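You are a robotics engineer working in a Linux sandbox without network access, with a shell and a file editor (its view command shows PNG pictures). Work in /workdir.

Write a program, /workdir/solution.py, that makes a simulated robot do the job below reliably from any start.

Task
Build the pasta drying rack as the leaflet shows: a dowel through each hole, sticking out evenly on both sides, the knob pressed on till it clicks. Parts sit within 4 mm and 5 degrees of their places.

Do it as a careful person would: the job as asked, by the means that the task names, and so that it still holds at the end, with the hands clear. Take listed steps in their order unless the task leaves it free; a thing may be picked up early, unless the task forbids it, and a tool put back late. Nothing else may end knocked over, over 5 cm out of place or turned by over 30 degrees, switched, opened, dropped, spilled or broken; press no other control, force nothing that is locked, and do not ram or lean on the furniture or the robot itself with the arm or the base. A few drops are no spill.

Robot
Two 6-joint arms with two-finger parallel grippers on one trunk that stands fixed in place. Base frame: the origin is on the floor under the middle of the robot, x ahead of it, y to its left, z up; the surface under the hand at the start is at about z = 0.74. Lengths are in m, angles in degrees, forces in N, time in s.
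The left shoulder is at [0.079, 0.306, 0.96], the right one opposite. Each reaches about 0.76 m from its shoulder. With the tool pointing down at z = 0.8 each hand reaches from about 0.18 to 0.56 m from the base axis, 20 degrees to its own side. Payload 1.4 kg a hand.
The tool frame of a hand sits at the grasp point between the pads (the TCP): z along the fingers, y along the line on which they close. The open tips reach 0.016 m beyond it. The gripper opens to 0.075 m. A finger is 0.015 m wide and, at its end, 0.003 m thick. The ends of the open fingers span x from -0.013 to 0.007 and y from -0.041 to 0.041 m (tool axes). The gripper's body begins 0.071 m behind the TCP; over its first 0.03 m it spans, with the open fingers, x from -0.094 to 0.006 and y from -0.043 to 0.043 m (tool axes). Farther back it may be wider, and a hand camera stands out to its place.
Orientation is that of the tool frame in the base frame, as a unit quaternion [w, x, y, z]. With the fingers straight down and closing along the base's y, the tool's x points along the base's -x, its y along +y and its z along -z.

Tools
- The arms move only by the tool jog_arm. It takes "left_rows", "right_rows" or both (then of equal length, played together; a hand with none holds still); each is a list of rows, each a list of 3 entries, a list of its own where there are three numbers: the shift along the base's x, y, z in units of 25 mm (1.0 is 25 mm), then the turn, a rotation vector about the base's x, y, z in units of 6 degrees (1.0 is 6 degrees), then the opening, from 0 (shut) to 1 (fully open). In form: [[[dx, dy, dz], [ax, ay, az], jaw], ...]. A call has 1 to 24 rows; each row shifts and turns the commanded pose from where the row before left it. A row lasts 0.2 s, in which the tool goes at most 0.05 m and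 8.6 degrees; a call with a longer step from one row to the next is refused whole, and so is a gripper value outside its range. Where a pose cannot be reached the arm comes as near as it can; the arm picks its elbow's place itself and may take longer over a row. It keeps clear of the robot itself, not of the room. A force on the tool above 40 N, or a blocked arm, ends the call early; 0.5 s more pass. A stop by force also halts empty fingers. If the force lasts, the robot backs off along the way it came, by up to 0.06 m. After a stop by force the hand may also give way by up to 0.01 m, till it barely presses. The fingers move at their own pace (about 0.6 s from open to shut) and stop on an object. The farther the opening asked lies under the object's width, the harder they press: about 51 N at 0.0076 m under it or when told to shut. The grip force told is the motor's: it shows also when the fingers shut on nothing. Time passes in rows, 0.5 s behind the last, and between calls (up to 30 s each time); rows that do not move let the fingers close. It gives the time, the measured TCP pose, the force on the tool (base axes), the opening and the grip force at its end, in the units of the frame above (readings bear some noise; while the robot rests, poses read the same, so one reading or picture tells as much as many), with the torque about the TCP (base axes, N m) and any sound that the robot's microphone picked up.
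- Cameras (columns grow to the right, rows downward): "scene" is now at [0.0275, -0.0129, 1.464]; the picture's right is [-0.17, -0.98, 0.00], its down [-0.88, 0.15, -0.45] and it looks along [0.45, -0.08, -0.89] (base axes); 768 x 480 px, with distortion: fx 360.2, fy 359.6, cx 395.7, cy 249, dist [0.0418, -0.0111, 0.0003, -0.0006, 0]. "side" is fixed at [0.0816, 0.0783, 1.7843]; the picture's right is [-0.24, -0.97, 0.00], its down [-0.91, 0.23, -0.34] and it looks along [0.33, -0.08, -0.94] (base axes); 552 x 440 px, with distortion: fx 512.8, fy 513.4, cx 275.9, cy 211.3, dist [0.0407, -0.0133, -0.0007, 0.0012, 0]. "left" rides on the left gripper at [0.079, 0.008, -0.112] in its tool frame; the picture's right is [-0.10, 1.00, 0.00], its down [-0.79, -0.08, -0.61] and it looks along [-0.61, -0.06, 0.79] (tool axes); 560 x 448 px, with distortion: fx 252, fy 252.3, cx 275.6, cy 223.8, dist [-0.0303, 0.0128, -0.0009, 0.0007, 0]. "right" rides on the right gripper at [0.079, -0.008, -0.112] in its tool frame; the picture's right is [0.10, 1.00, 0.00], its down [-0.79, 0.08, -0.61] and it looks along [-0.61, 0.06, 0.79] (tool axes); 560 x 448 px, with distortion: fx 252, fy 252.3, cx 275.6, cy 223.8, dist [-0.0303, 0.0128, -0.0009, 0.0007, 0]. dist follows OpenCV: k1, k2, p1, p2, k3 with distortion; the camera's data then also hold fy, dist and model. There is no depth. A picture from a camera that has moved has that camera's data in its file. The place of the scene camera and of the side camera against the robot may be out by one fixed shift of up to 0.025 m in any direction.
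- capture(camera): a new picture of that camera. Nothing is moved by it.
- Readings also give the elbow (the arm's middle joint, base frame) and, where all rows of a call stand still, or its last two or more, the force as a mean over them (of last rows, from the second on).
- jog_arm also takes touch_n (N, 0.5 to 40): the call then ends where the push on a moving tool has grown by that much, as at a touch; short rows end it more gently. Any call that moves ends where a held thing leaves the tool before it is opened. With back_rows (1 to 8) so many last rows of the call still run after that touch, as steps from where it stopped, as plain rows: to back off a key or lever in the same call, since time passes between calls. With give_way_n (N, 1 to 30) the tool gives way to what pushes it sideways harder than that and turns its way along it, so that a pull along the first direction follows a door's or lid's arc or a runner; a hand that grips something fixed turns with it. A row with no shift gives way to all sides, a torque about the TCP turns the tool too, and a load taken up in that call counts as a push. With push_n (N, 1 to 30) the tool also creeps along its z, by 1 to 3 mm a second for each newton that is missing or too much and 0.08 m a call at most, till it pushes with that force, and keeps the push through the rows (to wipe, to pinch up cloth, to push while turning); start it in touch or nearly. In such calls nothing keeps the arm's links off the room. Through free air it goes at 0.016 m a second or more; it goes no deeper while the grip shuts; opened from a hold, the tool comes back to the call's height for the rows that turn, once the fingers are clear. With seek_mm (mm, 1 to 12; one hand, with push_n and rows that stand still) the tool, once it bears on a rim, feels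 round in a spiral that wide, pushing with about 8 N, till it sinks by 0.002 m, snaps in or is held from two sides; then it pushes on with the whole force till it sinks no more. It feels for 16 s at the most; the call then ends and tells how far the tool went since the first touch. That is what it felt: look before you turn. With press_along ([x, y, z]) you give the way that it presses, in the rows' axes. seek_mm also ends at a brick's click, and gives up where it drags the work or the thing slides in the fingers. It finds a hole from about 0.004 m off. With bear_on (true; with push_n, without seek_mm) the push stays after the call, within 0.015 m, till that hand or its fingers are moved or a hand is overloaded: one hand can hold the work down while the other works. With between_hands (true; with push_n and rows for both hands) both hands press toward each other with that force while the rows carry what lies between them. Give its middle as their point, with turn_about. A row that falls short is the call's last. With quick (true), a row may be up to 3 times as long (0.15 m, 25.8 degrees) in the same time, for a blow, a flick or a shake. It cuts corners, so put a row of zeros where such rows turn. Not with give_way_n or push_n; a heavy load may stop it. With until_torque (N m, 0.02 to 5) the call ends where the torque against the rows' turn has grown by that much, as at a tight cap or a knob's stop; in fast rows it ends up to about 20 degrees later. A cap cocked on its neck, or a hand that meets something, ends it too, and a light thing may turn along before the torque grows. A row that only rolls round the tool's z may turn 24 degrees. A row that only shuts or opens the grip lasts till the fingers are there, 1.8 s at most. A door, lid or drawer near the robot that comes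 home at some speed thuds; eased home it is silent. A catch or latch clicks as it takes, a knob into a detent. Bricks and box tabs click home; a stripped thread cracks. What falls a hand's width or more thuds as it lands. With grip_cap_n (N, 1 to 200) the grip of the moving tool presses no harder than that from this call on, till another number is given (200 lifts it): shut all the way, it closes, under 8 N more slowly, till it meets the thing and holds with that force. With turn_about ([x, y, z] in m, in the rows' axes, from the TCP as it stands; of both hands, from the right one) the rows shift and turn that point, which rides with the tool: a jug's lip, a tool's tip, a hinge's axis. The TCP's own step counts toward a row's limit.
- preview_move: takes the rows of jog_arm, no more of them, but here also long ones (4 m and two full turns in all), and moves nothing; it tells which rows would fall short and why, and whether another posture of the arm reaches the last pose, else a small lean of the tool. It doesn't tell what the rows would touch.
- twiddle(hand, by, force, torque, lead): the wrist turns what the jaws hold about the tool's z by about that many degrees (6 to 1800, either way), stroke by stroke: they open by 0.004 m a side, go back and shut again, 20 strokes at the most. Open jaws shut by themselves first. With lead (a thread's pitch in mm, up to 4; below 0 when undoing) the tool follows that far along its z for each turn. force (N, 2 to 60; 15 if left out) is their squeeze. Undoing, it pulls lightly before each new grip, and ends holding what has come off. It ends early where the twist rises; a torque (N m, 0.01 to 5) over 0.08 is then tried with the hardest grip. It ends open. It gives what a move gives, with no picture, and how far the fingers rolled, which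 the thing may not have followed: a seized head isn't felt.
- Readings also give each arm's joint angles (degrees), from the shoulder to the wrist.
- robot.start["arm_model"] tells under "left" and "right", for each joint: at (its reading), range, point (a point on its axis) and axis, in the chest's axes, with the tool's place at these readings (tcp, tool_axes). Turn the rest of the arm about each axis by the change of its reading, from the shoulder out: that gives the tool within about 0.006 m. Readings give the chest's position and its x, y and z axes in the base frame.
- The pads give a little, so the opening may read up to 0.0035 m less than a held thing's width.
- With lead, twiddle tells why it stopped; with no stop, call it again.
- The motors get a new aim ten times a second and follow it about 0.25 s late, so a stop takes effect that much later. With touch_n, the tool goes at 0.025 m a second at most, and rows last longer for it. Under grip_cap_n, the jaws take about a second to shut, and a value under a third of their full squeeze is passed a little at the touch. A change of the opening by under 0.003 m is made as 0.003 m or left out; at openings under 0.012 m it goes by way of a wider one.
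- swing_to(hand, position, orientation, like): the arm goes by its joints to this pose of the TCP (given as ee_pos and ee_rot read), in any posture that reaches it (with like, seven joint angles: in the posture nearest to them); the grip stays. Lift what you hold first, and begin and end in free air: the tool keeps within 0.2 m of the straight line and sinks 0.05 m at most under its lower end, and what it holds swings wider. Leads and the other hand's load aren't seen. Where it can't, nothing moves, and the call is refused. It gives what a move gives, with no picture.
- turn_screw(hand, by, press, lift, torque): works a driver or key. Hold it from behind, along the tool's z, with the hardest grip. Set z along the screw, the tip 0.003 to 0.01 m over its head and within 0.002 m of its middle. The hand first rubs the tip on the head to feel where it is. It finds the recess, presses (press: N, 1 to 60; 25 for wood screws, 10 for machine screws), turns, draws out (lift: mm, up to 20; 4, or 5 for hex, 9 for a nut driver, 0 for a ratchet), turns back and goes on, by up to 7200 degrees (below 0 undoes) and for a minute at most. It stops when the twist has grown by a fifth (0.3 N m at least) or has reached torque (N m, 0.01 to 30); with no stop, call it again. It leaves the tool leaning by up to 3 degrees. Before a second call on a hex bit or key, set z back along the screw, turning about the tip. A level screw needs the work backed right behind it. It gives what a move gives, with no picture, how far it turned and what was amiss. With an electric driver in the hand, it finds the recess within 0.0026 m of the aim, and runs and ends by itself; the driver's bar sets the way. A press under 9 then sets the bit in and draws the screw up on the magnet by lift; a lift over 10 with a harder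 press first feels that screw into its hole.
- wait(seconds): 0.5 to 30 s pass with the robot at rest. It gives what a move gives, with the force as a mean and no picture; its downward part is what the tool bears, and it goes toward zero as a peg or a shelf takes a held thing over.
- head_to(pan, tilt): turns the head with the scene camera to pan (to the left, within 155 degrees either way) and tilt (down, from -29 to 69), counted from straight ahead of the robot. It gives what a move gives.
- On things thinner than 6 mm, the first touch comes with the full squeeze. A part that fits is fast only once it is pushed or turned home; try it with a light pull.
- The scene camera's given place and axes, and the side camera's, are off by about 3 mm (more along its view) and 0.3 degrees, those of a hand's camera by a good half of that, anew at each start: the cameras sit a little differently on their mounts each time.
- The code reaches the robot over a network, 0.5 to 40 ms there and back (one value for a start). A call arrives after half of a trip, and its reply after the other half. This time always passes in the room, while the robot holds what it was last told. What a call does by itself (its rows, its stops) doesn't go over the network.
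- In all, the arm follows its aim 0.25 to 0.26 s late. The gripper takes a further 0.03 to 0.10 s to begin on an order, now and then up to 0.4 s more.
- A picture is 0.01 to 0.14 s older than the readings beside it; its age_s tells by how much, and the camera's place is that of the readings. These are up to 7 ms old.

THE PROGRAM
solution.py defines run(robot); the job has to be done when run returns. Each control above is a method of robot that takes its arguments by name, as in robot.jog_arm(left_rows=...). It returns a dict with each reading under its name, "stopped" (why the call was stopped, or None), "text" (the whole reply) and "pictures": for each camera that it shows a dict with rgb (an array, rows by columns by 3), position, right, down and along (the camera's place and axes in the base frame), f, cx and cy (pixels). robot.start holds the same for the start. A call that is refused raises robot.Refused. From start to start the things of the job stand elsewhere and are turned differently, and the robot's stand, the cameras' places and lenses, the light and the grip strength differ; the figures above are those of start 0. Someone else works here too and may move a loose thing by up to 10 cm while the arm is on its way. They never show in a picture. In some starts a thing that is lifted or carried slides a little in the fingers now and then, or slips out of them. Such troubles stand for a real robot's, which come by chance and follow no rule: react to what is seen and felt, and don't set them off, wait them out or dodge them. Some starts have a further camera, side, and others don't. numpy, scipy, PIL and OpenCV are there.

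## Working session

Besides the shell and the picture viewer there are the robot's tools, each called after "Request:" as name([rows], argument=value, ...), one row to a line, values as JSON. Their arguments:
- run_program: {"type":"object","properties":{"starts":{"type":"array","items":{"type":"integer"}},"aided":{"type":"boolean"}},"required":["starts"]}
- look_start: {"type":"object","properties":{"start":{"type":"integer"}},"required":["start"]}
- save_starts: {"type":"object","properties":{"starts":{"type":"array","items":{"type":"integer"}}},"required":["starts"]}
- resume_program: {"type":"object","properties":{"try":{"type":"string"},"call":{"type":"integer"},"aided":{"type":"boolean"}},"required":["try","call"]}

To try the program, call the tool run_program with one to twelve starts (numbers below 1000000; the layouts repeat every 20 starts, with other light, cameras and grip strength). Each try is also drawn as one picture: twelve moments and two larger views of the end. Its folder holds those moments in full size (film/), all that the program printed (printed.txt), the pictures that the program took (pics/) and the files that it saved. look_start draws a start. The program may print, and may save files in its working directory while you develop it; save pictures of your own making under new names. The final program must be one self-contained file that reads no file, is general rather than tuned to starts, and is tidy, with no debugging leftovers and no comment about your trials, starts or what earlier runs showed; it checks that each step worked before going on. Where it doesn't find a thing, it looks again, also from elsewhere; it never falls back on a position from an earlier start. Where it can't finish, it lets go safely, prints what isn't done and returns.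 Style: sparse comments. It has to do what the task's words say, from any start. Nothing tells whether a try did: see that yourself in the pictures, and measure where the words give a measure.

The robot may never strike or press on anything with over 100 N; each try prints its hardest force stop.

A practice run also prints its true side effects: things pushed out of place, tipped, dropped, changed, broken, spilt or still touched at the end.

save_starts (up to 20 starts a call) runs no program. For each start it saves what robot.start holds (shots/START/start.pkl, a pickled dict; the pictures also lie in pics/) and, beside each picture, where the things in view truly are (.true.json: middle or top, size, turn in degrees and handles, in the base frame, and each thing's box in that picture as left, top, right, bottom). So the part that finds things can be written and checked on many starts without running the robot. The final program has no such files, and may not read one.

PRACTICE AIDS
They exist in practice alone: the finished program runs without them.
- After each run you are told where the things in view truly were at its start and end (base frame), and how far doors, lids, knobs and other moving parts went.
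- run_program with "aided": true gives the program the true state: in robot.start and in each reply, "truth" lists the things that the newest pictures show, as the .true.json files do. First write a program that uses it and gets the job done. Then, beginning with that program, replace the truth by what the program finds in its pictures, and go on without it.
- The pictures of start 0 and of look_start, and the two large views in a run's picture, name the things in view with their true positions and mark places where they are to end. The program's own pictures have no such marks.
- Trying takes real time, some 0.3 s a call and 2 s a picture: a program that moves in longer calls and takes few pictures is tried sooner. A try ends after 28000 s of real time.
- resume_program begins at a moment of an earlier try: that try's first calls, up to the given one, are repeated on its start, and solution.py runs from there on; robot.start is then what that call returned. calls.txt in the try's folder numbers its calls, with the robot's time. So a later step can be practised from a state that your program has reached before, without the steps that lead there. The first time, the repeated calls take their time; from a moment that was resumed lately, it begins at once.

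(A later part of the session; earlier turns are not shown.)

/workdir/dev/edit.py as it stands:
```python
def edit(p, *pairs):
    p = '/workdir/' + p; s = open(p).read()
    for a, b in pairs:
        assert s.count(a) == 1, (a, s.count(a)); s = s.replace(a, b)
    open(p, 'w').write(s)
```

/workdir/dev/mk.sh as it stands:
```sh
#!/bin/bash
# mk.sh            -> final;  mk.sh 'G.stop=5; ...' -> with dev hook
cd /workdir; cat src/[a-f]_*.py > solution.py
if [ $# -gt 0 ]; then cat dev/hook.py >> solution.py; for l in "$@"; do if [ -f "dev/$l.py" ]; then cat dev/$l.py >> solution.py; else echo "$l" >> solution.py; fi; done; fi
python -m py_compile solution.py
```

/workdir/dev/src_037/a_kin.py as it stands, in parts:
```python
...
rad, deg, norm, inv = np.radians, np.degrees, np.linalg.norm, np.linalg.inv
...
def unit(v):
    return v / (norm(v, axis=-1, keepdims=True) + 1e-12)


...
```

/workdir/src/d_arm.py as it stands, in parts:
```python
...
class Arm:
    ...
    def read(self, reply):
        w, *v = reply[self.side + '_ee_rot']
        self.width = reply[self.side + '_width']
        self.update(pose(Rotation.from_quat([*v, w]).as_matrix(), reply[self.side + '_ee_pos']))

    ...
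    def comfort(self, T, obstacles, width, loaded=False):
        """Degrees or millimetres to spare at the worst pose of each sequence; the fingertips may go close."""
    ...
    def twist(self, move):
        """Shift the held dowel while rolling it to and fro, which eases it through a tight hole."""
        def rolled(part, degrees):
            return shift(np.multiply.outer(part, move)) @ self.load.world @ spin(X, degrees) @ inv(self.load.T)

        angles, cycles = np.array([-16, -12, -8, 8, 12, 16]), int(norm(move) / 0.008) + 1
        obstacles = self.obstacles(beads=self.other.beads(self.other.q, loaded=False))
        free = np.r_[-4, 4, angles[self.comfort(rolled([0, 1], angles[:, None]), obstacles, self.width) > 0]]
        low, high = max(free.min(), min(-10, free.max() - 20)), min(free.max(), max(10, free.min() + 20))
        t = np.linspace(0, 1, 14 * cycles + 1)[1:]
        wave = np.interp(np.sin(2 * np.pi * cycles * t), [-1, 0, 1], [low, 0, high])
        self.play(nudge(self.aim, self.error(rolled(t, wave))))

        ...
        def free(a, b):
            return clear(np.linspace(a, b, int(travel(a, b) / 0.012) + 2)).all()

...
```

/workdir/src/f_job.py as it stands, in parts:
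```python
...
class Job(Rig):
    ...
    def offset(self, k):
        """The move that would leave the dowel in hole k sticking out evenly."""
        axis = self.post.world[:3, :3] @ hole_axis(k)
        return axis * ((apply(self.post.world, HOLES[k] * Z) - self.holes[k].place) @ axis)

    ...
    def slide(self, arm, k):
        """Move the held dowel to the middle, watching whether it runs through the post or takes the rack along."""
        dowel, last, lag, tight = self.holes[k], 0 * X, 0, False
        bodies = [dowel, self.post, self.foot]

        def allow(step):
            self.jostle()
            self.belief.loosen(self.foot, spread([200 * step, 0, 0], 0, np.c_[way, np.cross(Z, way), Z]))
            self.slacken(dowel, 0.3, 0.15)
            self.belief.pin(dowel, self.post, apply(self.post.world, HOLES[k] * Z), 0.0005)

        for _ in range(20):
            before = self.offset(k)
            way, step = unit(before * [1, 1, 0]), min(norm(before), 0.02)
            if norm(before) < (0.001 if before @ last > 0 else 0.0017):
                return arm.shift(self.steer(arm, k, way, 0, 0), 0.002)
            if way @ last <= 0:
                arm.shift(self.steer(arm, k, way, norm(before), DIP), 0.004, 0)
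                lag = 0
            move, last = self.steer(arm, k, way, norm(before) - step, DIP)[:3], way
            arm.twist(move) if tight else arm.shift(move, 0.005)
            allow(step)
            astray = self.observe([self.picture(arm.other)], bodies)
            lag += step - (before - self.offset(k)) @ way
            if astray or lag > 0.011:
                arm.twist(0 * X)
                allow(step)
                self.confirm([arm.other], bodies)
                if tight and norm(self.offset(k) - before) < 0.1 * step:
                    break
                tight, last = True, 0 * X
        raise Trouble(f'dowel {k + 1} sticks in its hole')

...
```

```bash
cd /workdir; cat src/a_kin.py; cat src/b_vision.py
```

```text
"""Builds the pasta drying rack: one hand carries each part while the other hand's camera guides it in."""
from collections import namedtuple
from contextlib import contextmanager, suppress

import cv2
import numpy as np
from scipy.spatial.transform import Rotation

X, Y, Z = np.eye(3)
DOWN = np.diag([-1.0, 1.0, -1.0])
rad, deg, norm, inv = np.radians, np.degrees, np.linalg.norm, np.linalg.inv


# ---------------------------------------------------------------- poses and kinematics

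def unit(v):
    return v / (norm(v, axis=-1, keepdims=True) + 1e-12)


def skew(v):
    return np.array([[0, -v[2], v[1]], [v[2], 0, -v[0]], [-v[1], v[0], 0]])


def rot(w):
    w = np.array(w, float)
    return Rotation.from_rotvec(w.reshape(-1, 3)).as_matrix().reshape(w.shape + (3,))


def rotvec(R):
    return Rotation.from_matrix(R.reshape(-1, 3, 3)).as_rotvec().reshape(R.shape[:-1])


def turn(axis, degrees):
    return rot(np.multiply.outer(rad(degrees), axis))


def flip(R):
    return R.swapaxes(-1, -2)


def pose(R=None, p=(0, 0, 0)):
    R, p = np.eye(3) if R is None else R, np.asarray(p, float)
    T = np.zeros(np.broadcast_shapes(R.shape[:-2], p.shape[:-1]) + (4, 4))
    T[..., :3, :3], T[..., :3, 3], T[..., 3, 3] = R, p, 1
    return T


def shift(p):
    return pose(None, p)


def spin(axis, degrees):
    return pose(turn(axis, degrees))


def apply(T, P):
    P = np.asarray(P, float)
    if P.ndim == 1:
        return T[..., :3, :3] @ P + T[..., :3, 3]
    return P @ flip(T[..., :3, :3]) + T[..., None, :3, 3]


def frame(x, y, z, p):
    u, _, vt = np.linalg.svd(np.c_[x, y, z])
    return pose(u @ vt, p)


def nudge(T, d):
    """T shifted by d[:3] and turned about its own origin by d[3:], both in the parent's axes."""
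    return pose(rot(d[..., 3:]) @ T[..., :3, :3], T[..., :3, 3] + d[..., :3])


def gap(A, B):
    """The nudge that takes B to A."""
    return np.concatenate([A[..., :3, 3] - B[..., :3, 3], rotvec(A[..., :3, :3] @ flip(B[..., :3, :3]))], -1)


def wrap(a):
    return (a + np.pi) % (2 * np.pi) - np.pi


class Chain:
    """Kinematics of one arm; its joints are numbered 0 to 5."""

    def __init__(self, model, chest):
        j = [0, 1, 3, 4, 5, 6]
        self.q0, self.limits = rad(model['at'])[j], rad(model['range'])[j]
        self.points = np.array(model['point'])[j] + chest
        self.axes = unit(np.array(model['axis'])[j])
        self.tool = frame(*model['tool_axes'], np.array(model['tcp']) + chest)
        self.base, self.sign = self.points[0], np.sign(self.axes[0, 2])
        T, P, _ = self.forward(rad([0, 0, 90, 0, 90, 0]))
        self.shoulder = P[1] - self.base
        self.upper, self.fore = norm((P[2] - P[1])[::2]), norm((P[3] - P[2])[::2])
        self.crook = np.arctan2(*(P[3] - P[2])[::-2])
        self.link = P[4, 0] - P[3, 0]
        self.wrist = apply(inv(T), P[3] + self.link * X)

    def forward(self, q):
        """The tool's pose, and a point on each joint's axis with its direction."""
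        T, P, A = shift(np.zeros(q.shape[:-1] + (3,))), [], []
        for j, (p, a) in enumerate(zip(self.points, self.axes)):
            P.append(apply(T, p))
            A.append(T[..., :3, :3] @ a)
            d, K = (q[..., j] - self.q0[j])[..., None, None], skew(a)
            R = np.eye(3) + np.sin(d) * K + (1 - np.cos(d)) * (K @ K)
            T = T @ pose(R, p - R @ p)
        return T @ self.tool, np.stack(P, -2), np.stack(A, -2)

    def jacobian(self, q):
        T, P, A = self.forward(q)
        return flip(np.concatenate([np.cross(A, T[..., None, :3, 3] - P), A], -1))

    def inverse(self, T):
        x, y, z = np.moveaxis(apply(T, self.wrist) - self.base, -1, 0)
        yaw = np.arctan2(y, x)
        R = turn(Z, -deg(yaw)) @ T[..., :3, :3]
        pitch, lean = np.arctan2(-R[..., 2, 2], R[..., 0, 2]), np.arcsin(np.clip(R[..., 1, 2], -1, 1))
        rest = flip(turn(Y, deg(pitch)) @ turn(Z, deg(lean))) @ R
        r = np.hypot(x, y) - self.link * np.cos(pitch) - self.shoulder[0]
        h = z + self.link * np.sin(pitch) - self.shoulder[2]
        bend = np.arccos(np.clip((r * r + h * h - self.upper ** 2 - self.fore ** 2) / (2 * self.upper * self.fore), -1, 1))
        q1 = np.arctan2(r, h) - np.arctan2(self.fore * np.sin(bend), self.upper + self.fore * np.cos(bend))
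        q2 = bend + self.crook
        return np.stack([self.sign * yaw, q1, q2, wrap(pitch - q1 - q2 + np.pi / 2), np.pi / 2 - self.sign * lean,
                         self.sign * np.arctan2(rest[..., 1, 0], -rest[..., 2, 0])], -1)

    def margin(self, q):
        """Degrees to the nearest joint limit, straight elbow or folded wrist."""
        m = np.minimum(q - self.limits[:, 0], self.limits[:, 1] - q).min(-1)
        return deg(np.minimum(m, np.minimum(q[..., 2] - self.crook - rad(20), rad(75) - abs(q[..., 4] - np.pi / 2))))


# ---------------------------------------------------------------- parts and their edges

TABLE = 0.74
FOOT_HALF, FOOT_HEIGHT, MORTISE_HALF = (0.085, 0.065), 0.03, (0.0145, 0.0095)
POST_HALF, TENON, TENON_HALF, POST_TOP, PIN = 0.014, 0.022, 0.009, 0.272, 0.010
HOLES, HOLE_RADIUS = 0.084 + 0.024 * np.arange(8), 0.0054
DOWEL_HALF, DOWEL_RADIUS, KNOB_RADIUS = 0.14, 0.005, 0.016
KNOB_PROFILE = np.array([[8.9, 13.2, 14.9, 15.7, 14.6, 10.2, 4], [-16, -7, -3, 2, 8, 14, 17]]) / 1000  # radii, heights
WOOD, PALE, RED, DARK, LIGHT = range(5)


def edge_rows(P, T, N1, N2, colour, depth, weight):
    """One row per sample: point, tangent, the normals of both faces, colour, breadth of the faces, weight."""
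    n = len(P)
    return np.hstack([np.broadcast_to(v, (n, 3)) for v in (P, T, N1, N2)] + [np.tile([colour, depth, weight], (n, 1))])


def line(a, b, N1, N2, colour, depth, step, weight=1.0):
    a, b = np.asarray(a, float), np.asarray(b, float)
    n = max(3, int(norm(b - a) / step))
    s = np.linspace(0.002, norm(b - a) - 0.002, n)[:, None]
    return edge_rows(a + unit(b - a) * s, unit(b - a), N1, N2, colour, depth, weight)


def ring(centre, normal, radius, colour, depth, inward=False, n=16):
    u = unit(np.cross(normal, X if abs(normal[0]) < 0.8 else Y))
    a = np.arange(n)[:, None] * 2 * np.pi / n
    out = np.cos(a) * u + np.sin(a) * np.cross(normal, u)
    return edge_rows(centre + radius * out, np.cross(normal, out), normal, -out if inward else out, colour, depth, 1.0)


def box_edges(lo, hi, step):
    rows, size = [], hi - lo
    for k in range(3):
        i, j = (k + 1) % 3, (k + 2) % 3
        for si in (-1, 1):
            for sj in (-1, 1):
                a = np.where(si * np.eye(3)[i] + sj * np.eye(3)[j] > 0, hi, lo)
                rows.append(line(a, a + size[k] * np.eye(3)[k], si * np.eye(3)[i], sj * np.eye(3)[j],
                                 WOOD, min(size[i], size[j]), step if size[k] > 0.05 else 0.004))
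    return np.vstack(rows)


class Shape:
    """Fixed edges, boxes (lo, hi), rods (a, b, radius) and knobs (centre, radius); long parts have a spine."""

    def __init__(self, rims=(), cuts=(), boxes=(), rods=(), balls=(), spine=None):
        self.rims, self.cuts, self.boxes, self.rods, self.balls, self.spine = rims, cuts, boxes, rods, balls, spine
        self.swell = 1.0 if rods else 0.5 if balls else 0.2
        self.solids = ([(lo, hi, 0.0) for lo, hi in boxes] + list(rods) + [(c, c, r) for c, r in balls])
        beads = []
        for lo, hi, r in self.solids:
            r, inset = r or 0.7 * min(hi - lo), 0 if r else min(hi - lo) / 2
            grid = [np.linspace(a + inset, b - inset, int((b - a - 2 * inset) / 0.024 + 1.9)) for a, b in zip(lo, hi)]
            beads += [[*p, r] for p in np.stack(np.meshgrid(*grid), -1).reshape(-1, 3)]
        self.beads = np.array(beads)

    def edges(self, eye, focal):
        """The samples that face the eye; columns 6 to 8 then point away from the material."""
        out = []
        for rows, cut in [(r, False) for r in self.rims] + [(r, True) for r in self.cuts]:
            v = eye - rows[:, :3]
            c1, c2 = (unit(v) * rows[:, 6:9]).sum(1), (unit(v) * rows[:, 9:12]).sum(1)
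            rows, scale = rows.copy(), rows[:, 13] * focal / norm(v, axis=1)
            if cut:
                seen = c1 * scale > 2.0
                rows[:, 6:9] = rows[:, 9:12]
            else:
                front, back = np.maximum(c1, c2) * scale, np.minimum(c1, c2) * scale
                seen = (front > 2.0) & ((back < 0.3) | (back > 3.0) & (rows[:, 12] == WOOD))
                rows[:, 14] *= np.where(back > 3.0, 0.6, np.where(np.minimum(abs(c1), abs(c2)) * scale < 3.5, 0.5, 1))
                rows[:, 6:9] += rows[:, 9:12]
            out.append(rows[seen])
        for a, b, radius in self.rods:
            side = unit(np.cross(b - a, eye - a))
            off = np.cross(unit(b - a), np.cross(eye - a, unit(b - a)))
            k = min(radius / norm(off), 0.9)
            for s in (-1, 1):
                n = s * side * np.sqrt(1 - k * k) + k * unit(off)
                out.append(line(a + radius * n, b + radius * n, n, n, PALE, 2 * radius, 0.005))
        for centre, radius in self.balls:
            k = radius / norm(eye - centre)
            rows = ring(centre, unit(eye - centre), radius, RED, radius, n=56)
            n = rows[:, 9:12] * np.sqrt(1 - k * k) + k * rows[:, 6:9]
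            r, z = KNOB_PROFILE[:, np.argmax(np.c_[norm(n[:, :2], axis=1), n[:, 2]] @ KNOB_PROFILE, 1)]
            rows[:, :3], rows[:, 6:9] = np.c_[unit(n[:, :2]) * r[:, None], z], n
            out.append(rows[(z > -radius) & (n[:, 2] < 0.85)])  # the top shines white
        return np.vstack(out)

    def hides(self, eye, P, margin):
        d, hidden = P - eye, np.zeros(len(P), bool)
        for lo, hi in self.boxes:
            t = (np.array([lo - margin, hi + margin])[:, None] - eye) / np.where(abs(d) < 1e-9, 1e-9, d)
            enter, leave = t.min(0).max(1), t.max(0).min(1)
            hidden |= (enter < leave) & (enter < 1) & (leave > 0)
        for a, b, radius in list(self.rods) + [(c, c + 1e-6 * X, r) for c, r in self.balls]:
            e, w = b - a, eye - a
            dd, de = (d * d).sum(1), d @ e
            s = np.clip((dd * (w @ e) - de * (d @ w)) / (dd * (e @ e) - de * de + 1e-18), 0, 1)
            t = np.clip((s * de - d @ w) / dd, 0, 1)
            hidden |= norm(w + t[:, None] * d - s[:, None] * e, axis=1) < radius + margin
        return hidden


def hole_axis(k):
    return Y if k % 2 == 0 else X


def make_shapes():
    lo, hi = np.array([-FOOT_HALF[0], -FOOT_HALF[1], 0]), np.array([*FOOT_HALF, FOOT_HEIGHT])
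    rim = box_edges(lo, hi, 0.008)
    rim[rim[:, 2] < 0.001, 14] = 0.4
    a, b, top = MORTISE_HALF[0] * X, MORTISE_HALF[1] * Y, FOOT_HEIGHT * Z
    cuts = [line(top + s * u - v, top + s * u + v, Z, -s * unit(u), WOOD, 0.018, 0.0025)
            for u, v in ((a, b), (b, a)) for s in (-1, 1)]
    foot = Shape([rim], [np.vstack(cuts)], [(lo, hi)])
    body = np.array([-POST_HALF, -POST_HALF, TENON]), np.array([POST_HALF, POST_HALF, POST_TOP])
    tenon = np.array([-TENON_HALF, -POST_HALF, 0]), np.array([TENON_HALF, POST_HALF, TENON])
    rim, low = box_edges(*body, 0.005), box_edges(*tenon, 0.004)
    rim = rim[(rim[:, 2] > TENON + 0.001) | (abs(rim[:, 0]) > POST_HALF - 0.001)]
    cuts = [ring(z * Z + s * POST_HALF * hole_axis(k), s * hole_axis(k), HOLE_RADIUS, WOOD, 0.009, True)
            for k, z in enumerate(HOLES) for s in (-1, 1)]
    post = Shape([rim, low[low[:, 2] < TENON - 0.001]], [np.vstack(cuts)], [body, tenon],
                 spine=(Z, 0, POST_TOP, POST_HALF, WOOD))
    ends = [ring(s * DOWEL_HALF * X, s * X, DOWEL_RADIUS - 0.0003, PALE, 0.03) for s in (-1, 1)]
    dowel = Shape(ends, rods=[(-DOWEL_HALF * X, DOWEL_HALF * X, DOWEL_RADIUS)],
                  spine=(X, -DOWEL_HALF, DOWEL_HALF, DOWEL_RADIUS, PALE))
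    base = ring(-KNOB_RADIUS * Z, -Z, KNOB_PROFILE[0, 0], RED, 0.02, n=28)
    return foot, post, dowel, Shape([base], balls=[(0.0015 * Z, KNOB_RADIUS - 0.0005)])


FOOT, POST, DOWEL, KNOB = make_shapes()


# ---------------------------------------------------------------- fitting poses to pictures

def spread(mm, degrees, R=None):
    """Covariance of a nudge from its deviations along the columns of R."""
    C = np.diag(np.r_[np.ones(3) * mm / 1000, np.ones(3) * rad(degrees)] ** 2 + 1e-12)
    B = np.kron(np.eye(2), np.eye(3) if R is None else R)
    return B @ C @ B.T


def ramp(v, lo, hi):
    return np.clip((v - lo) / (hi - lo), 0, 1)


def camera_pose(pic):
    return frame(pic['right'], pic['down'], pic['along'], pic['position'])


def sight(eye, P, beads):
    """By how much the lines from the eye to the points miss the spheres."""
    eye = eye[..., None, :]
    d, c = P - eye, beads[..., :3] - eye
    along, length = d @ flip(c), (d * d).sum(-1)[..., None]
    t = np.clip(along / length, 0, 1)
    miss = np.sqrt(np.maximum((c * c).sum(-1)[..., None, :] - 2 * t * along + t * t * length, 0))
    return (miss - beads[..., None, :, 3]).min(-1)


class Body:
    """A pose in its parent's frame."""

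    def __init__(self, T, parent=None, shape=None):
        self.T, self.parent, self.shape, self.basis = T, parent, shape, np.eye(6)

    @property
    def world(self):
        return self.T if self.parent is None else self.parent.world @ self.T

    @property
    def place(self):
        return self.world[:3, 3]

    def rides_on(self, other):
        return self.parent is not None and (self.parent is other or self.parent.rides_on(other))

    def step(self, d):
        self.T = nudge(self.T, d)


class Flange(Body):
    """The end of an arm; what is unknown about it are the offsets of the joints' readings."""

    def __init__(self, chain):
        super().__init__(np.eye(4))
        self.chain, self.q, self.offsets = chain, chain.q0, np.zeros(6)

    def step(self, d):
        self.offsets = self.offsets + d
        self.T, self.basis = self.chain.forward(self.q + self.offsets)[0], self.chain.jacobian(self.q + self.offsets)


class View:
    """A picture, its colour classes and the body that stands for its camera."""

    def __init__(self, pic, eye, beads, gain=1.0):
        self.eye, self.beads = eye, beads
        self.f, self.c = np.array([pic['f'], pic.get('fy', pic['f'])]), np.array([pic['cx'], pic['cy']])
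        self.dist = np.array(pic.get('dist', np.zeros(5)), float)
        self.rgb = cv2.GaussianBlur((np.asarray(pic['rgb'])[..., :3] * gain).astype(np.float32), (0, 0), 0.7)
        self.size = np.array(self.rgb.shape[1::-1])
        log = np.log(self.rgb + 4)
        a, b = log[..., 0] - log[..., 1], log[..., 1] - log[..., 2]
        warm, top = a - 0.45 * b, self.rgb.max(2)
        red = ramp(a - 1.2 * b, 0.22, 0.38)
        wood = ramp(warm, 0.07, 0.14) * (1 - ramp(a - 1.2 * b, 0.3, 0.45))
        pale = ramp(b, 0.12, 0.2) * (1 - ramp(warm, 0.07, 0.14)) * ramp(top, 45, 70) * ramp(a, -0.04, -0.01)
        dark = (1 - ramp(top, 95, 120)) * (1 - ramp(a + b, 0.22, 0.32))
        light = ramp(top, 90, 120) * (1 - ramp(abs(a - 0.02) + abs(b - 0.07), 0.11, 0.19))
        self.log, self.kinds = log, np.dstack([wood, pale, red, dark, light]).astype(np.float32)

    def project(self, P):
        C = apply(inv(self.eye.world), P)
        z = np.maximum(C[..., 2], 1e-3)
        x, y = C[..., 0] / z, C[..., 1] / z
        k1, k2, p1, p2, k3 = self.dist
        r2 = np.minimum(x * x + y * y, 2.5)
        s = 1 + r2 * (k1 + r2 * (k2 + r2 * k3))
        return np.stack([x * s + 2 * p1 * x * y + p2 * (r2 + 2 * x * x),
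                         y * s + p1 * (r2 + 2 * y * y) + 2 * p2 * x * y], -1) * self.f + self.c

    def rays(self, uv):
        K = np.array([[self.f[0], 0, self.c[0]], [0, self.f[1], self.c[1]], [0, 0, 1]])
        n = cv2.undistortPoints(np.array(uv, float).reshape(-1, 1, 2), K, self.dist)[:, 0]
        return unit(np.c_[n, np.ones(len(n))] @ self.eye.world[:3, :3].T)

    def sees(self, P, margin=-0.004):
        return sight(self.eye.place, P, self.beads) > margin

    def blocked(self, P, other, behind=False):
        """Whether the other body hides the points, or, if asked, stands behind them in the picture."""
        eye, back = self.eye.place, inv(other.world)
        margin = 0.0008 + 1.2 * norm(other.place - eye) / self.f[0]
        return other.shape.hides(apply(back, eye), apply(back, P + 3 * behind * (P - eye)), margin)

    def within(self, uv, border=0):
        return ((uv >= border) & (uv <= self.size - 1 - border)).all(-1)

    @staticmethod
    def sample(image, uv, mode=cv2.INTER_LINEAR):
        return cv2.remap(image, uv.astype(np.float32), None, mode, borderMode=cv2.BORDER_REPLICATE)


class Outline:
    """The edge samples of one body that a view should show."""

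    def __init__(self, view, body, others, border=4):
        self.view, self.body = view, body
        eye, T = view.eye.world[:3, 3], body.world
        rows = body.shape.edges(apply(inv(T), eye), view.f[0])
        P = apply(T, rows[:, :3])
        keep = view.within(view.project(P), border) & ((P - eye) @ view.eye.world[:3, 2] > 0.03) & (P[:, 2] > TABLE - 0.02)
        rows, P = rows[keep], P[keep]
        keep = view.sees(P) & ~body.shape.hides(apply(inv(T), eye), rows[:, :3], -0.0012)
        for other in others:
            if other is not body:
                keep &= ~view.blocked(P, other, other.shape is body.shape)
        rows, P = rows[keep], P[keep]
        self.points, self.colour, self.weight = rows[:, :3], rows[:, 12].astype(int), rows[:, 14]
        self.uv = view.project(P)
        along = unit(view.project(P + 1e-4 * rows[:, 3:6] @ T[:3, :3].T) - self.uv)
        out = view.project(P + 1e-4 * rows[:, 6:9] @ T[:3, :3].T) - self.uv
        n = along[:, ::-1] * [1, -1]
        self.normal = n * np.where((n * out).sum(1) < 0, -1, 1)[:, None]
        self.depth = rows[:, 13] * view.f[0] / norm(P - eye, axis=1)

    def derive(self):
        """Pixels of the samples, and their derivatives by a nudge of the body."""
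        T = self.body.world
        P = apply(T, self.points)
        uv = self.view.project(P)
        D = np.stack([self.view.project(P + 1e-5 * e) - uv for e in (X, Y, Z)], -1) / 1e-5
        return uv, np.concatenate([D, np.cross((P - T[:3, 3])[:, None], D)], 2)

    def measure(self, reach):
        """Seek each sample's edge along its normal, as far as its reach."""
        view, rows, self.reach = self.view, np.arange(len(self.uv)), reach
        s = np.arange(-np.ceil(reach.max()) - 3, np.ceil(reach.max()) + 3.01, 0.5)
        at = self.uv[:, None] + self.normal[:, None] * s[:, None]
        rgb, kinds = view.sample(view.rgb, at, cv2.INTER_CUBIC), view.sample(view.kinds, at)
        light = 255 * (np.maximum(rgb, 0) / 255) ** 1.5
        slope = norm(light[:, 5:-3] - light[:, 3:-5], axis=2)
        step = norm(np.log(np.maximum(rgb[:, 6:-2], 0) + 12) - np.log(np.maximum(rgb[:, 2:-6], 0) + 12), axis=2)
        own = kinds[rows, :, self.colour]
        inside = np.maximum(own[:, :-8], own[:, 1:-7])
        plain = 1 - 0.5 * (self.colour == PALE)[:, None] * own[:, 8:] * (step < 0.45)
        s = s[4:-4]
        peak = np.zeros(slope.shape, bool)
        peak[:, 1:-1] = (slope[:, 1:-1] >= slope[:, :-2]) & (slope[:, 1:-1] > slope[:, 2:])
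        peak &= abs(s) <= reach[:, None] + 0.5
        k = np.argmax(peak * np.sqrt(np.minimum(step, 0.6)) * inside * plain * np.exp(-0.5 * (s / reach[:, None]) ** 2), 1)
        k = np.clip(k, 1, len(s) - 2)
        a, b, c = (slope[rows, k + d] for d in (-1, 0, 1))
        offset = s[k] + 0.25 * np.clip((a - c) / (a - 2 * b + c - 1e-9), -2, 2)
        self.seen = self.uv + self.normal * offset[:, None]
        self.good = peak[rows, k] & (inside[rows, k] > 0.4) & (step[rows, k] > 0.07)
        self.trust = self.weight * self.good * ramp(step[rows, k], 0.03, 0.2) * plain[rows, k]
        self.polarity = np.clip((rgb[rows, k + 8] - rgb[rows, k]).mean(1) / 100, -1, 1)
        self.covered = kinds[:, len(s) // 2, DARK] > 0.5
        self.covered &= ~self.good

    def equations(self):
        """Normal equations for a nudge of the body. Blur and shading shift and widen an outline as a whole."""
        uv, J = self.derive()
        A = np.c_[np.einsum('ij,ijk->ik', self.normal, J), self.polarity, self.normal, np.ones(len(uv))]
        miss = ((self.seen - uv) * self.normal).sum(1)
        w = (self.trust / 0.45) ** 2 / (1 + (miss / (0.3 * self.reach)) ** 2) ** 1.5
        H, g = A.T @ (A * w[:, None]), A.T @ (w * miss)
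        K = inv(H[6:, 6:] + np.diag(np.array([0.2, 0.12, 0.12, self.body.shape.swell]) ** -2))
        self.hit = self.good & (abs(miss - A[:, 6:] @ K @ g[6:]) < 0.9)
        return H[:6, :6] - H[:6, 6:] @ K @ H[6:, :6], g[:6] - H[:6, 6:] @ K @ g[6:]


class Belief:
    """One Gaussian over the errors of all bodies, arms and cameras: an iterated Kalman filter on picture edges."""

    def __init__(self):
        self.slots, self.C = {}, np.zeros((0, 0))

    def forget(self, body, cov):
        if body not in self.slots:
            self.slots[body] = slice(len(self.C), len(self.C) + 6)
            self.C = np.pad(self.C, (0, 6))
        self.fade(body, 0.0, cov)
        return body

    def fade(self, body, keep, cov):
        s = self.slots[body]
        self.C[s] *= keep
        self.C[:, s] *= keep
        self.C[s, s] += cov

    def loosen(self, body, cov):
        self.fade(body, 1.0, cov)

    def jacobian(self, body, at):
        J = np.zeros((6, len(self.C)))
        while body is not None:
            if body in self.slots:
                B = np.kron(np.eye(2), body.parent.world[:3, :3] if body.parent else np.eye(3))
                B[:3, 3:] = -skew(at - body.place) @ B[3:, 3:]
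                J[:, self.slots[body]] = B @ body.basis
            body = body.parent
        return J

    def between(self, body, other):
        return self.jacobian(body, body.place) - self.jacobian(other, body.place)

    def doubt(self, body, other, at):
        J = (self.jacobian(body, at) - self.jacobian(other, at))[:3]
        return np.sqrt(np.linalg.eigvalsh(J @ self.C @ J.T)[-1])

    def tie(self, body, eye):
        """The body's place was read off this camera's picture, so it shares the camera's error."""
        J, ray, F = self.jacobian(eye, body.place), body.place - eye.place, np.eye(len(self.C))
        F[self.slots[body]][:2] += J[:2] - np.outer(ray[:2] / ray[2], J[2])
        self.C = F @ self.C @ F.T

    def attach(self, body, parent):
        T, P = body.world, parent.world if parent else np.eye(4)
        F = np.eye(len(self.C))
        F[self.slots[body]] = np.kron(np.eye(2), P[:3, :3].T) @ self.between(body, parent)
        self.C, body.parent, body.T = F @ self.C @ F.T, parent, inv(P) @ T

    def pin(self, rod, other, at, play):
        """Take in that the rod's axis runs through this point of the other body."""
        across = rod.world[:3, 1:3].T
        J = across @ (self.jacobian(rod, at) - self.jacobian(other, at))[:3]
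        K = self.C @ J.T @ inv(J @ self.C @ J.T + play ** 2 * np.eye(2))
        self.step(K @ across @ (at - rod.place))
        self.C = self.C - K @ J @ self.C

    def step(self, d):
        for body, s in self.slots.items():
            body.step(d[s])

    def save(self):
        return self.C.copy(), [(b, dict(vars(b))) for b in self.slots]

    def restore(self, saved):
        self.C = saved[0].copy()
        for body, values in saved[1]:
            vars(body).update(values)

    @contextmanager
    def supposing(self):
        saved = self.save()
        try:
            yield
        finally:
            self.restore(saved)

    def root(self):
        size, V = np.linalg.eigh(self.C)
        return V * np.sqrt(np.maximum(size, 0))

    def search(self, view, bodies, others, L, rounds=6, count=700):
        """Coarse alignment: draw errors from the prior and give the draw that fits the picture best."""
        rng = np.random.default_rng(0)
        outlines = [o for o in (Outline(view, b, others, -15) for b in bodies) if len(o.uv)]
        if not outlines:
            return np.zeros(len(L))
        pick = rng.permutation(sum(len(o.uv) for o in outlines))[:260]
        J = np.concatenate([o.derive()[1] @ (self.between(o.body, view.eye) @ L) for o in outlines])[pick]
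        uv, normal, colour, depth, weight = (np.concatenate([getattr(o, k) for o in outlines])[pick]
                                             for k in ('uv', 'normal', 'colour', 'depth', 'weight'))
        _, size, V = np.linalg.svd(np.einsum('ij,ijk->ik', normal, J) / np.sqrt(len(uv)), full_matrices=False)
        V, size = V[size > 0.15], size[size > 0.15]
        if not len(size) or size[0] < 1.0:
            return np.zeros(len(L))
        J = (J @ V.T).astype(np.float32)
        seeds, width = np.zeros((1, len(size))), np.full(len(size), 1.3)
        for tolerance in np.geomspace(np.clip(size[0] * 0.7, 2.0, 8.0), 1.5, rounds):
            z = np.vstack([seeds, seeds[rng.integers(len(seeds), size=count)] + rng.normal(size=(count, len(size))) * width])
            at = uv + (z.astype(np.float32) @ J.reshape(-1, len(size)).T).reshape(len(z), -1, 2)
            inner = at - normal * np.minimum(tolerance, depth / 2)[:, None]
            outer = at + normal * np.minimum(tolerance, np.maximum(depth / 2, 2.5))[:, None]
            kinds = view.sample(view.kinds, inner)
            contrast = norm(view.sample(view.log, inner) - view.sample(view.log, outer), axis=2)
            match = np.take_along_axis(kinds, colour[None, :, None], 2)[..., 0] * ramp(contrast, 0.05, 0.4)
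            match *= 1 - 0.4 * (colour == PALE) * view.sample(view.kinds, outer)[..., PALE]
            match = np.where(view.within(at), np.maximum(match, 0.35 * kinds[..., DARK]), 0.35)
            score = match @ weight / weight.sum() - 0.004 * (z * z).sum(1)
            seeds = z[np.argsort(-score)[:12]]
            width = np.minimum(width, np.maximum(0.8 * tolerance / size, 0.05))
        return V.T @ seeds[0]

    def fit(self, views, bodies, others, reaches=(4, 3, 2, 1.5, 1.5)):
        """Take in what the views show of the bodies, which the others may hide; gives samples on edges and in sight."""
        L, others = self.root(), list(bodies) + [b for b in others if b not in bodies]
        n, z, free = len(L), np.zeros(len(L)), np.eye(len(L))
        for view in views:
            d = free @ self.search(view, bodies, others, L @ free)
            self.step(L @ d)
            z += d
            H = np.linalg.inv(free @ free.T)
            for o in (Outline(view, b, others) for b in bodies):
                A = np.einsum('ij,ijk->ik', o.normal, o.derive()[1]) @ self.between(o.body, view.eye) @ L
                H += A.T @ A / (0.1 * len(A) + 1)
            free = np.linalg.cholesky(np.linalg.inv(H))
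        doubt = free @ free.T
        for reach in reaches:
            outlines = [o for o in (Outline(v, b, others) for v in views for b in bodies) if len(o.uv) > 3]
            for o in outlines:
                A = np.einsum('ij,ijk->ik', o.normal, o.derive()[1]) @ self.between(o.body, o.view.eye) @ L
                o.measure(np.clip(3 * np.sqrt(((A @ doubt) * A).sum(1)), reach, 10))
            for _ in range(2):
                H, g = np.eye(n), -z
                for o in outlines:
                    info, pull = o.equations()
                    B = self.between(o.body, o.view.eye) @ L
                    H, g = H + B.T @ info @ B, g + B.T @ pull
                d = np.linalg.solve(H, g)
                self.step(L @ d)
                z += d
            doubt = inv(H)
        self.C = L @ doubt @ L.T
        return {b: sum((o.weight @ np.c_[o.hit, ~o.covered] for o in outlines if o.body is b), np.zeros(2)) for b in bodies}


def overshoot(views, body, others):
    """How far a long body has slid along itself, which its long edges don't tell, by where its outline ends."""
    axis, start, end, radius, colour = body.shape.spine
    s, shifts = np.arange(start - 0.08, end + 0.08, 0.001), np.arange(-60, 61)[:, None] / 1000
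    P, axis, gain = apply(body.world, np.outer(s, axis)), body.world[:3, :3] @ axis, -60 * abs(shifts[:, 0])
    for view in views:
        ray = P - view.eye.place
        side = unit(np.cross(ray, axis))
        half = radius * (1 if colour == PALE else abs(side @ body.world[:3, :2]).sum(1)[:, None])
        across = half * np.array([-1, -0.55, 0, 0.55, 1]) + norm(ray, axis=1)[:, None] / view.f[0] * [-2, 0, 0, 0, 2]
        uv = view.project(P[:, None] + side[:, None] * across[..., None])
        kinds, log = view.sample(view.kinds, uv), view.sample(view.log, uv)
        inner, outer = kinds[:, 1:4, colour], kinds[:, ::4, colour]
        rims = ramp(norm(log[:, ::4] - log[:, 1:4:2], axis=2), 0.08, 0.25) * (1 - 0.7 * outer)
        evidence = (inner.min(1) * np.sqrt(abs(rims.prod(1))) + inner.max(1) - 1) * (1 - kinds[:, 1:4, DARK].max(1))
        weight = np.minimum(norm(np.gradient(uv[:, 2], axis=0), axis=1), 1.2)
        weight *= view.within(uv, 2).all(1) & (ray @ view.eye.world[:3, 2] > 0.03) & view.sees(P, 0.003)
        for other in others:
            if other is not body:
                weight *= ~view.blocked(P, other, other.shape is body.shape or colour == WOOD and other.shape is FOOT)
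        cap = 0.7 * radius * abs(ray @ axis) / norm(np.cross(ray, axis), axis=1)
        change = 1.0 * ((s > start + shifts - cap) & (s < end + shifts + cap))
        change -= change[len(shifts) // 2]
        gain += change @ (evidence * weight) - 0.25 * abs(change) @ weight
    return shifts[gain.argmax(), 0] if gain.max() > 2 else 0.0
```

```bash
cd /workdir; cp -r src dev/src_052; python - <<'E'
exec(open('dev/edit.py').read())
edit('src/d_arm.py',
("""        angles, cycles = np.array([-16, -12, -8, 8, 12, 16]), int(norm(move) / 0.008) + 1
""","""        angles, cycles = np.outer([-1, 1], [7, 12, 17, 22]), int(norm(move) / 0.012) + 1
"""),
("""        free = np.r_[-4, 4, angles[self.comfort(rolled([0, 1], angles[:, None]), obstacles, self.width) > 0]]
        low, high = max(free.min(), min(-10, free.max() - 20)), min(free.max(), max(10, free.min() + 20))
        t = np.linspace(0, 1, 14 * cycles + 1)[1:]
        wave = np.interp(np.sin(2 * np.pi * cycles * t), [-1, 0, 1], [low, 0, high])
""","""        free = self.comfort(rolled([0, 1], angles.reshape(-1, 1)), obstacles, self.width).reshape(2, -1) > 0
        left, right = np.maximum((abs(angles) * free.cumprod(1)).max(1), 4)
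        t = np.linspace(0, 1, 20 * cycles + 1)[1:]
        wave = np.interp(np.sin(2 * np.pi * cycles * t), [-1, 0, 1], [-left, 0, right])
"""))
edit('src/f_job.py',
("""        dowel, last, lag, tight = self.holes[k], 0 * X, 0, False
""","""        dowel, spot, last, lag, tight = self.holes[k], self.foot.place, 0 * X, 0, False
"""),
("""        for _ in range(20):
            before = self.offset(k)
            way, step = unit(before * [1, 1, 0]), min(norm(before), 0.02)
""","""        for _ in range(25):
            before = self.offset(k)
            way, step = unit(before * [1, 1, 0]), min(norm(before), 0.011 if tight else 0.02)
"""),
("""                if tight and norm(self.offset(k) - before) < 0.1 * step:
                    break
""","""                if norm(self.foot.place - spot) > 0.035:
                    break
"""))
E
cat dev/exp19.py; dev/mk.sh 'G.verbose=False; G.skip=7; G.run="037_start29"; G.stop=8; G.pic=74' exp19
```

```text
_thread = Job.thread
def thread(self, k, within):
    if G.step == G.skip + 1:
        r = [r for r in pickle.load(open(f'/workdir/runs/{G.run}/rec.pkl', 'rb')) if r['views'][0][2] == G.pic][0]
        name, side = [(n, p) for n, (T, p) in r['things'].items() if p in ('left', 'right')][0]
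        arm = self.arms[side == 'right']; d = self.dowels[int(name[1])]
        self.call('wait', seconds=0.5)
        for a in self.arms: a.aim = a.told; a.jaw = 0 if a is arm else OPENING
        self.foot.T = r['things']['f'][0]; self.post.T = inv(self.foot.T) @ r['things']['p'][0]
        d.parent, d.T = arm.hand, inv(arm.T) @ r['things'][name][0]; self.homes[d] = d.world
        self.belief.forget(d, spread(1.5, 0.5)); self.jostle(2); self.holes[k] = d; G.skip -= 1
        self.confirm([arm.other], [d, self.post, self.foot])
        self.centre(k, arm)
    return _thread(self, k, within)
Job.thread = thread
```

Request:
resume_program(try="037_start29", call=206, aided=true)

```text
start 29: the program ran to its end; ended at 358 s after 43 calls; force stops 0; side effects: none; picture: runs/053_start29/film.png
truly, at the start (base frame, m): rack foot middle [0.558, -0.061, 0.755], turned -127.0 degrees; rack post middle [0.493, 0.107, 0.754], turned -95.0 degrees; long dowel middle [0.498, 0.319, 0.757], turned 6.0 degrees; long dowel middle [0.502, 0.279, 0.757], turned 6.0 degrees; long dowel middle [0.483, -0.214, 0.757], turned -5.0 degrees; long dowel middle [0.48, -0.254, 0.757], turned -5.0 degrees; long dowel middle [0.506, 0.239, 0.757], turned 6.0 degrees; long dowel middle [0.511, 0.201, 0.757], turned 6.0 degrees; long dowel middle [0.476, -0.293, 0.757], turned -5.0 degrees; long dowel middle [0.473, -0.332, 0.757], turned -5.0 degrees; red knob middle [0.361, -0.004, 0.756], turned -156.0 degrees; short peppermint stick middle [0.42, 0.512, 0.769], turned -90.0 degrees; gingerbread man middle [0.395, 0.568, 0.778], turned -90.0 degrees; fir tree cookie middle [0.445, 0.568, 0.779], turned -90.0 degrees; short peppermint stick middle [0.47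, 0.512, 0.769], turned -90.0 degrees; cookie rack middle [0.445, 0.55, 0.747], turned -90.0 degrees
truly, at the end (base frame, m): rack foot middle [0.58, -0.022, 0.755], turned -129.0 degrees; rack post middle [0.58, -0.022, 0.889], turned -129.0 degrees; long dowel middle [0.498, 0.319, 0.757], turned 6.0 degrees; long dowel middle [0.502, 0.279, 0.757], turned 6.0 degrees; long dowel middle [0.58, -0.021, 0.831], turned 51.0 degrees; long dowel middle [0.48, -0.254, 0.757], turned -5.0 degrees; long dowel middle [0.506, 0.239, 0.757], turned 6.0 degrees; long dowel middle [0.511, 0.201, 0.757], turned 6.0 degrees; long dowel middle [0.476, -0.293, 0.757], turned -5.0 degrees; long dowel middle [0.473, -0.332, 0.757], turned -5.0 degrees; red knob middle [0.361, -0.004, 0.756], turned -156.0 degrees; dowel rest middle [0.478, -0.273, 0.748], turned -95.0 degrees; leaflet middle [0.78, 0.033, 0.873], turned -90.0 degrees; dowel rest middle [0.504, 0.26, 0.748], turned -84.0 degrees
```

```bash
cd /workdir; cat runs/053_start29/log.txt | cut -c1-400; dev/mk.sh 'G.verbose=False'
```

```text
 216.6 STEP 8 thread 0 0.0052
 271.2    TRUTH new long dowel [502. 279. 757.] 6.0 @ pic 58
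 271.2    TRUTH new long dowel [ 480. -254.  757.] -5.0 @ pic 58
 271.2    TRUTH new long dowel [506. 239. 757.] 6.0 @ pic 58
 271.2    TRUTH new long dowel [511. 201. 757.] 6.0 @ pic 58
 271.2    TRUTH new long dowel [ 476. -293.  757.] -5.0 @ pic 58
 271.2    TRUTH new long dowel [ 473. -332.  757.] -5.0 @ pic 58
 271.2    TRUTH new dowel rest [504. 260. 748.] -84.0 @ pic 58
 271.2    ERR 58 d3 [-0. -4.  0.] f [11.  9.  0.]
 273.9    TRUTH moved rack foot [569. -43. 755.] -128.0 -> [578. -27. 755.] -128.0 @ pic 59
 273.9    ERR 59 d3 [-0. -4.  0.] f [11.  8.  0.]
 273.9   see x1 59l d3 67/76 p 216/218 f 28/28 | moved [-0.5  0.3  0.2  0.2 -0.2  0.2] 
 279.1    ERR 60 d3 [-1. -5. -0.] f [11.  9.  0.]
 285.2    ERR 61 d3 [-0. -5.  1.] f [10. 10.  0.]
 290.4    ERR 62 d3 [-0. -4.  1.] f [10.  9.  0.]
 295.5    TRUTH moved rack foot [578. -27. 755.] -128.0 -> [579. -24. 755.] -129.0 @ pic 63
 295.5    TRUTH moved leaflet [776.  32. 873.] -90.0 -> [780.  32. 873.] -90.0 @ pic 63
 295.5    ERR 63 d3 [-1. -4.  0.] f [11.  9.  0.]
 300.7    ERR 64 d3 [-1. -4.  1.] f [10. 10.  0.]
 305.9    ERR 65 d3 [-1. -3.  0.] f [10.  9.  0.]
 311.0    ERR 66 d3 [-1. -3.  0.] f [10. 10.  0.]
 317.1    ERR 67 d3 [-1. -3.  0.] f [10.  9.  0.]
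 322.3    ERR 68 d3 [-2. -3.  0.] f [10.  9.  0.]
 327.5    ERR 69 f [11.  9.  0.]
 332.7    ERR 70 f [10.  9.  0.]
 337.9    ERR 71 f [10.  8.  0.]
 343.1    ERR 72 f [10.  8.  0.]
 348.2    ERR 73 f [10.  9.  0.]
 353.4    ERR 74 f [10.  8.  0.]
 355.2  slide 144(1.5/2.2) JAM 137(1.5/1.9) TW 132(1.8/2.3) TW 123(1.5/2.3) TW 115(1.5/2.3) TW 105(1.7/2.3) TW JAM 89(1.7/1.9) TW 84(1.8/2.2) TW 68(1.5/1.4) TW 57(1.7/0.6) TW 44(1.4/0.8) TW 32(1.8/0.3) TW 20(1.7/0.0) TW 11(1.6/0.2) TW 1(-1.6/-0.1) foot [11.2 20.  -1. ]
 358.0    ERR 75 76 f [10.  8.  0.]
 358.0    TRUE post [580. -22. 889.] 0:0.8 | est -2.3
 358.0 checkpoint 8 call 203 cpu 6
```

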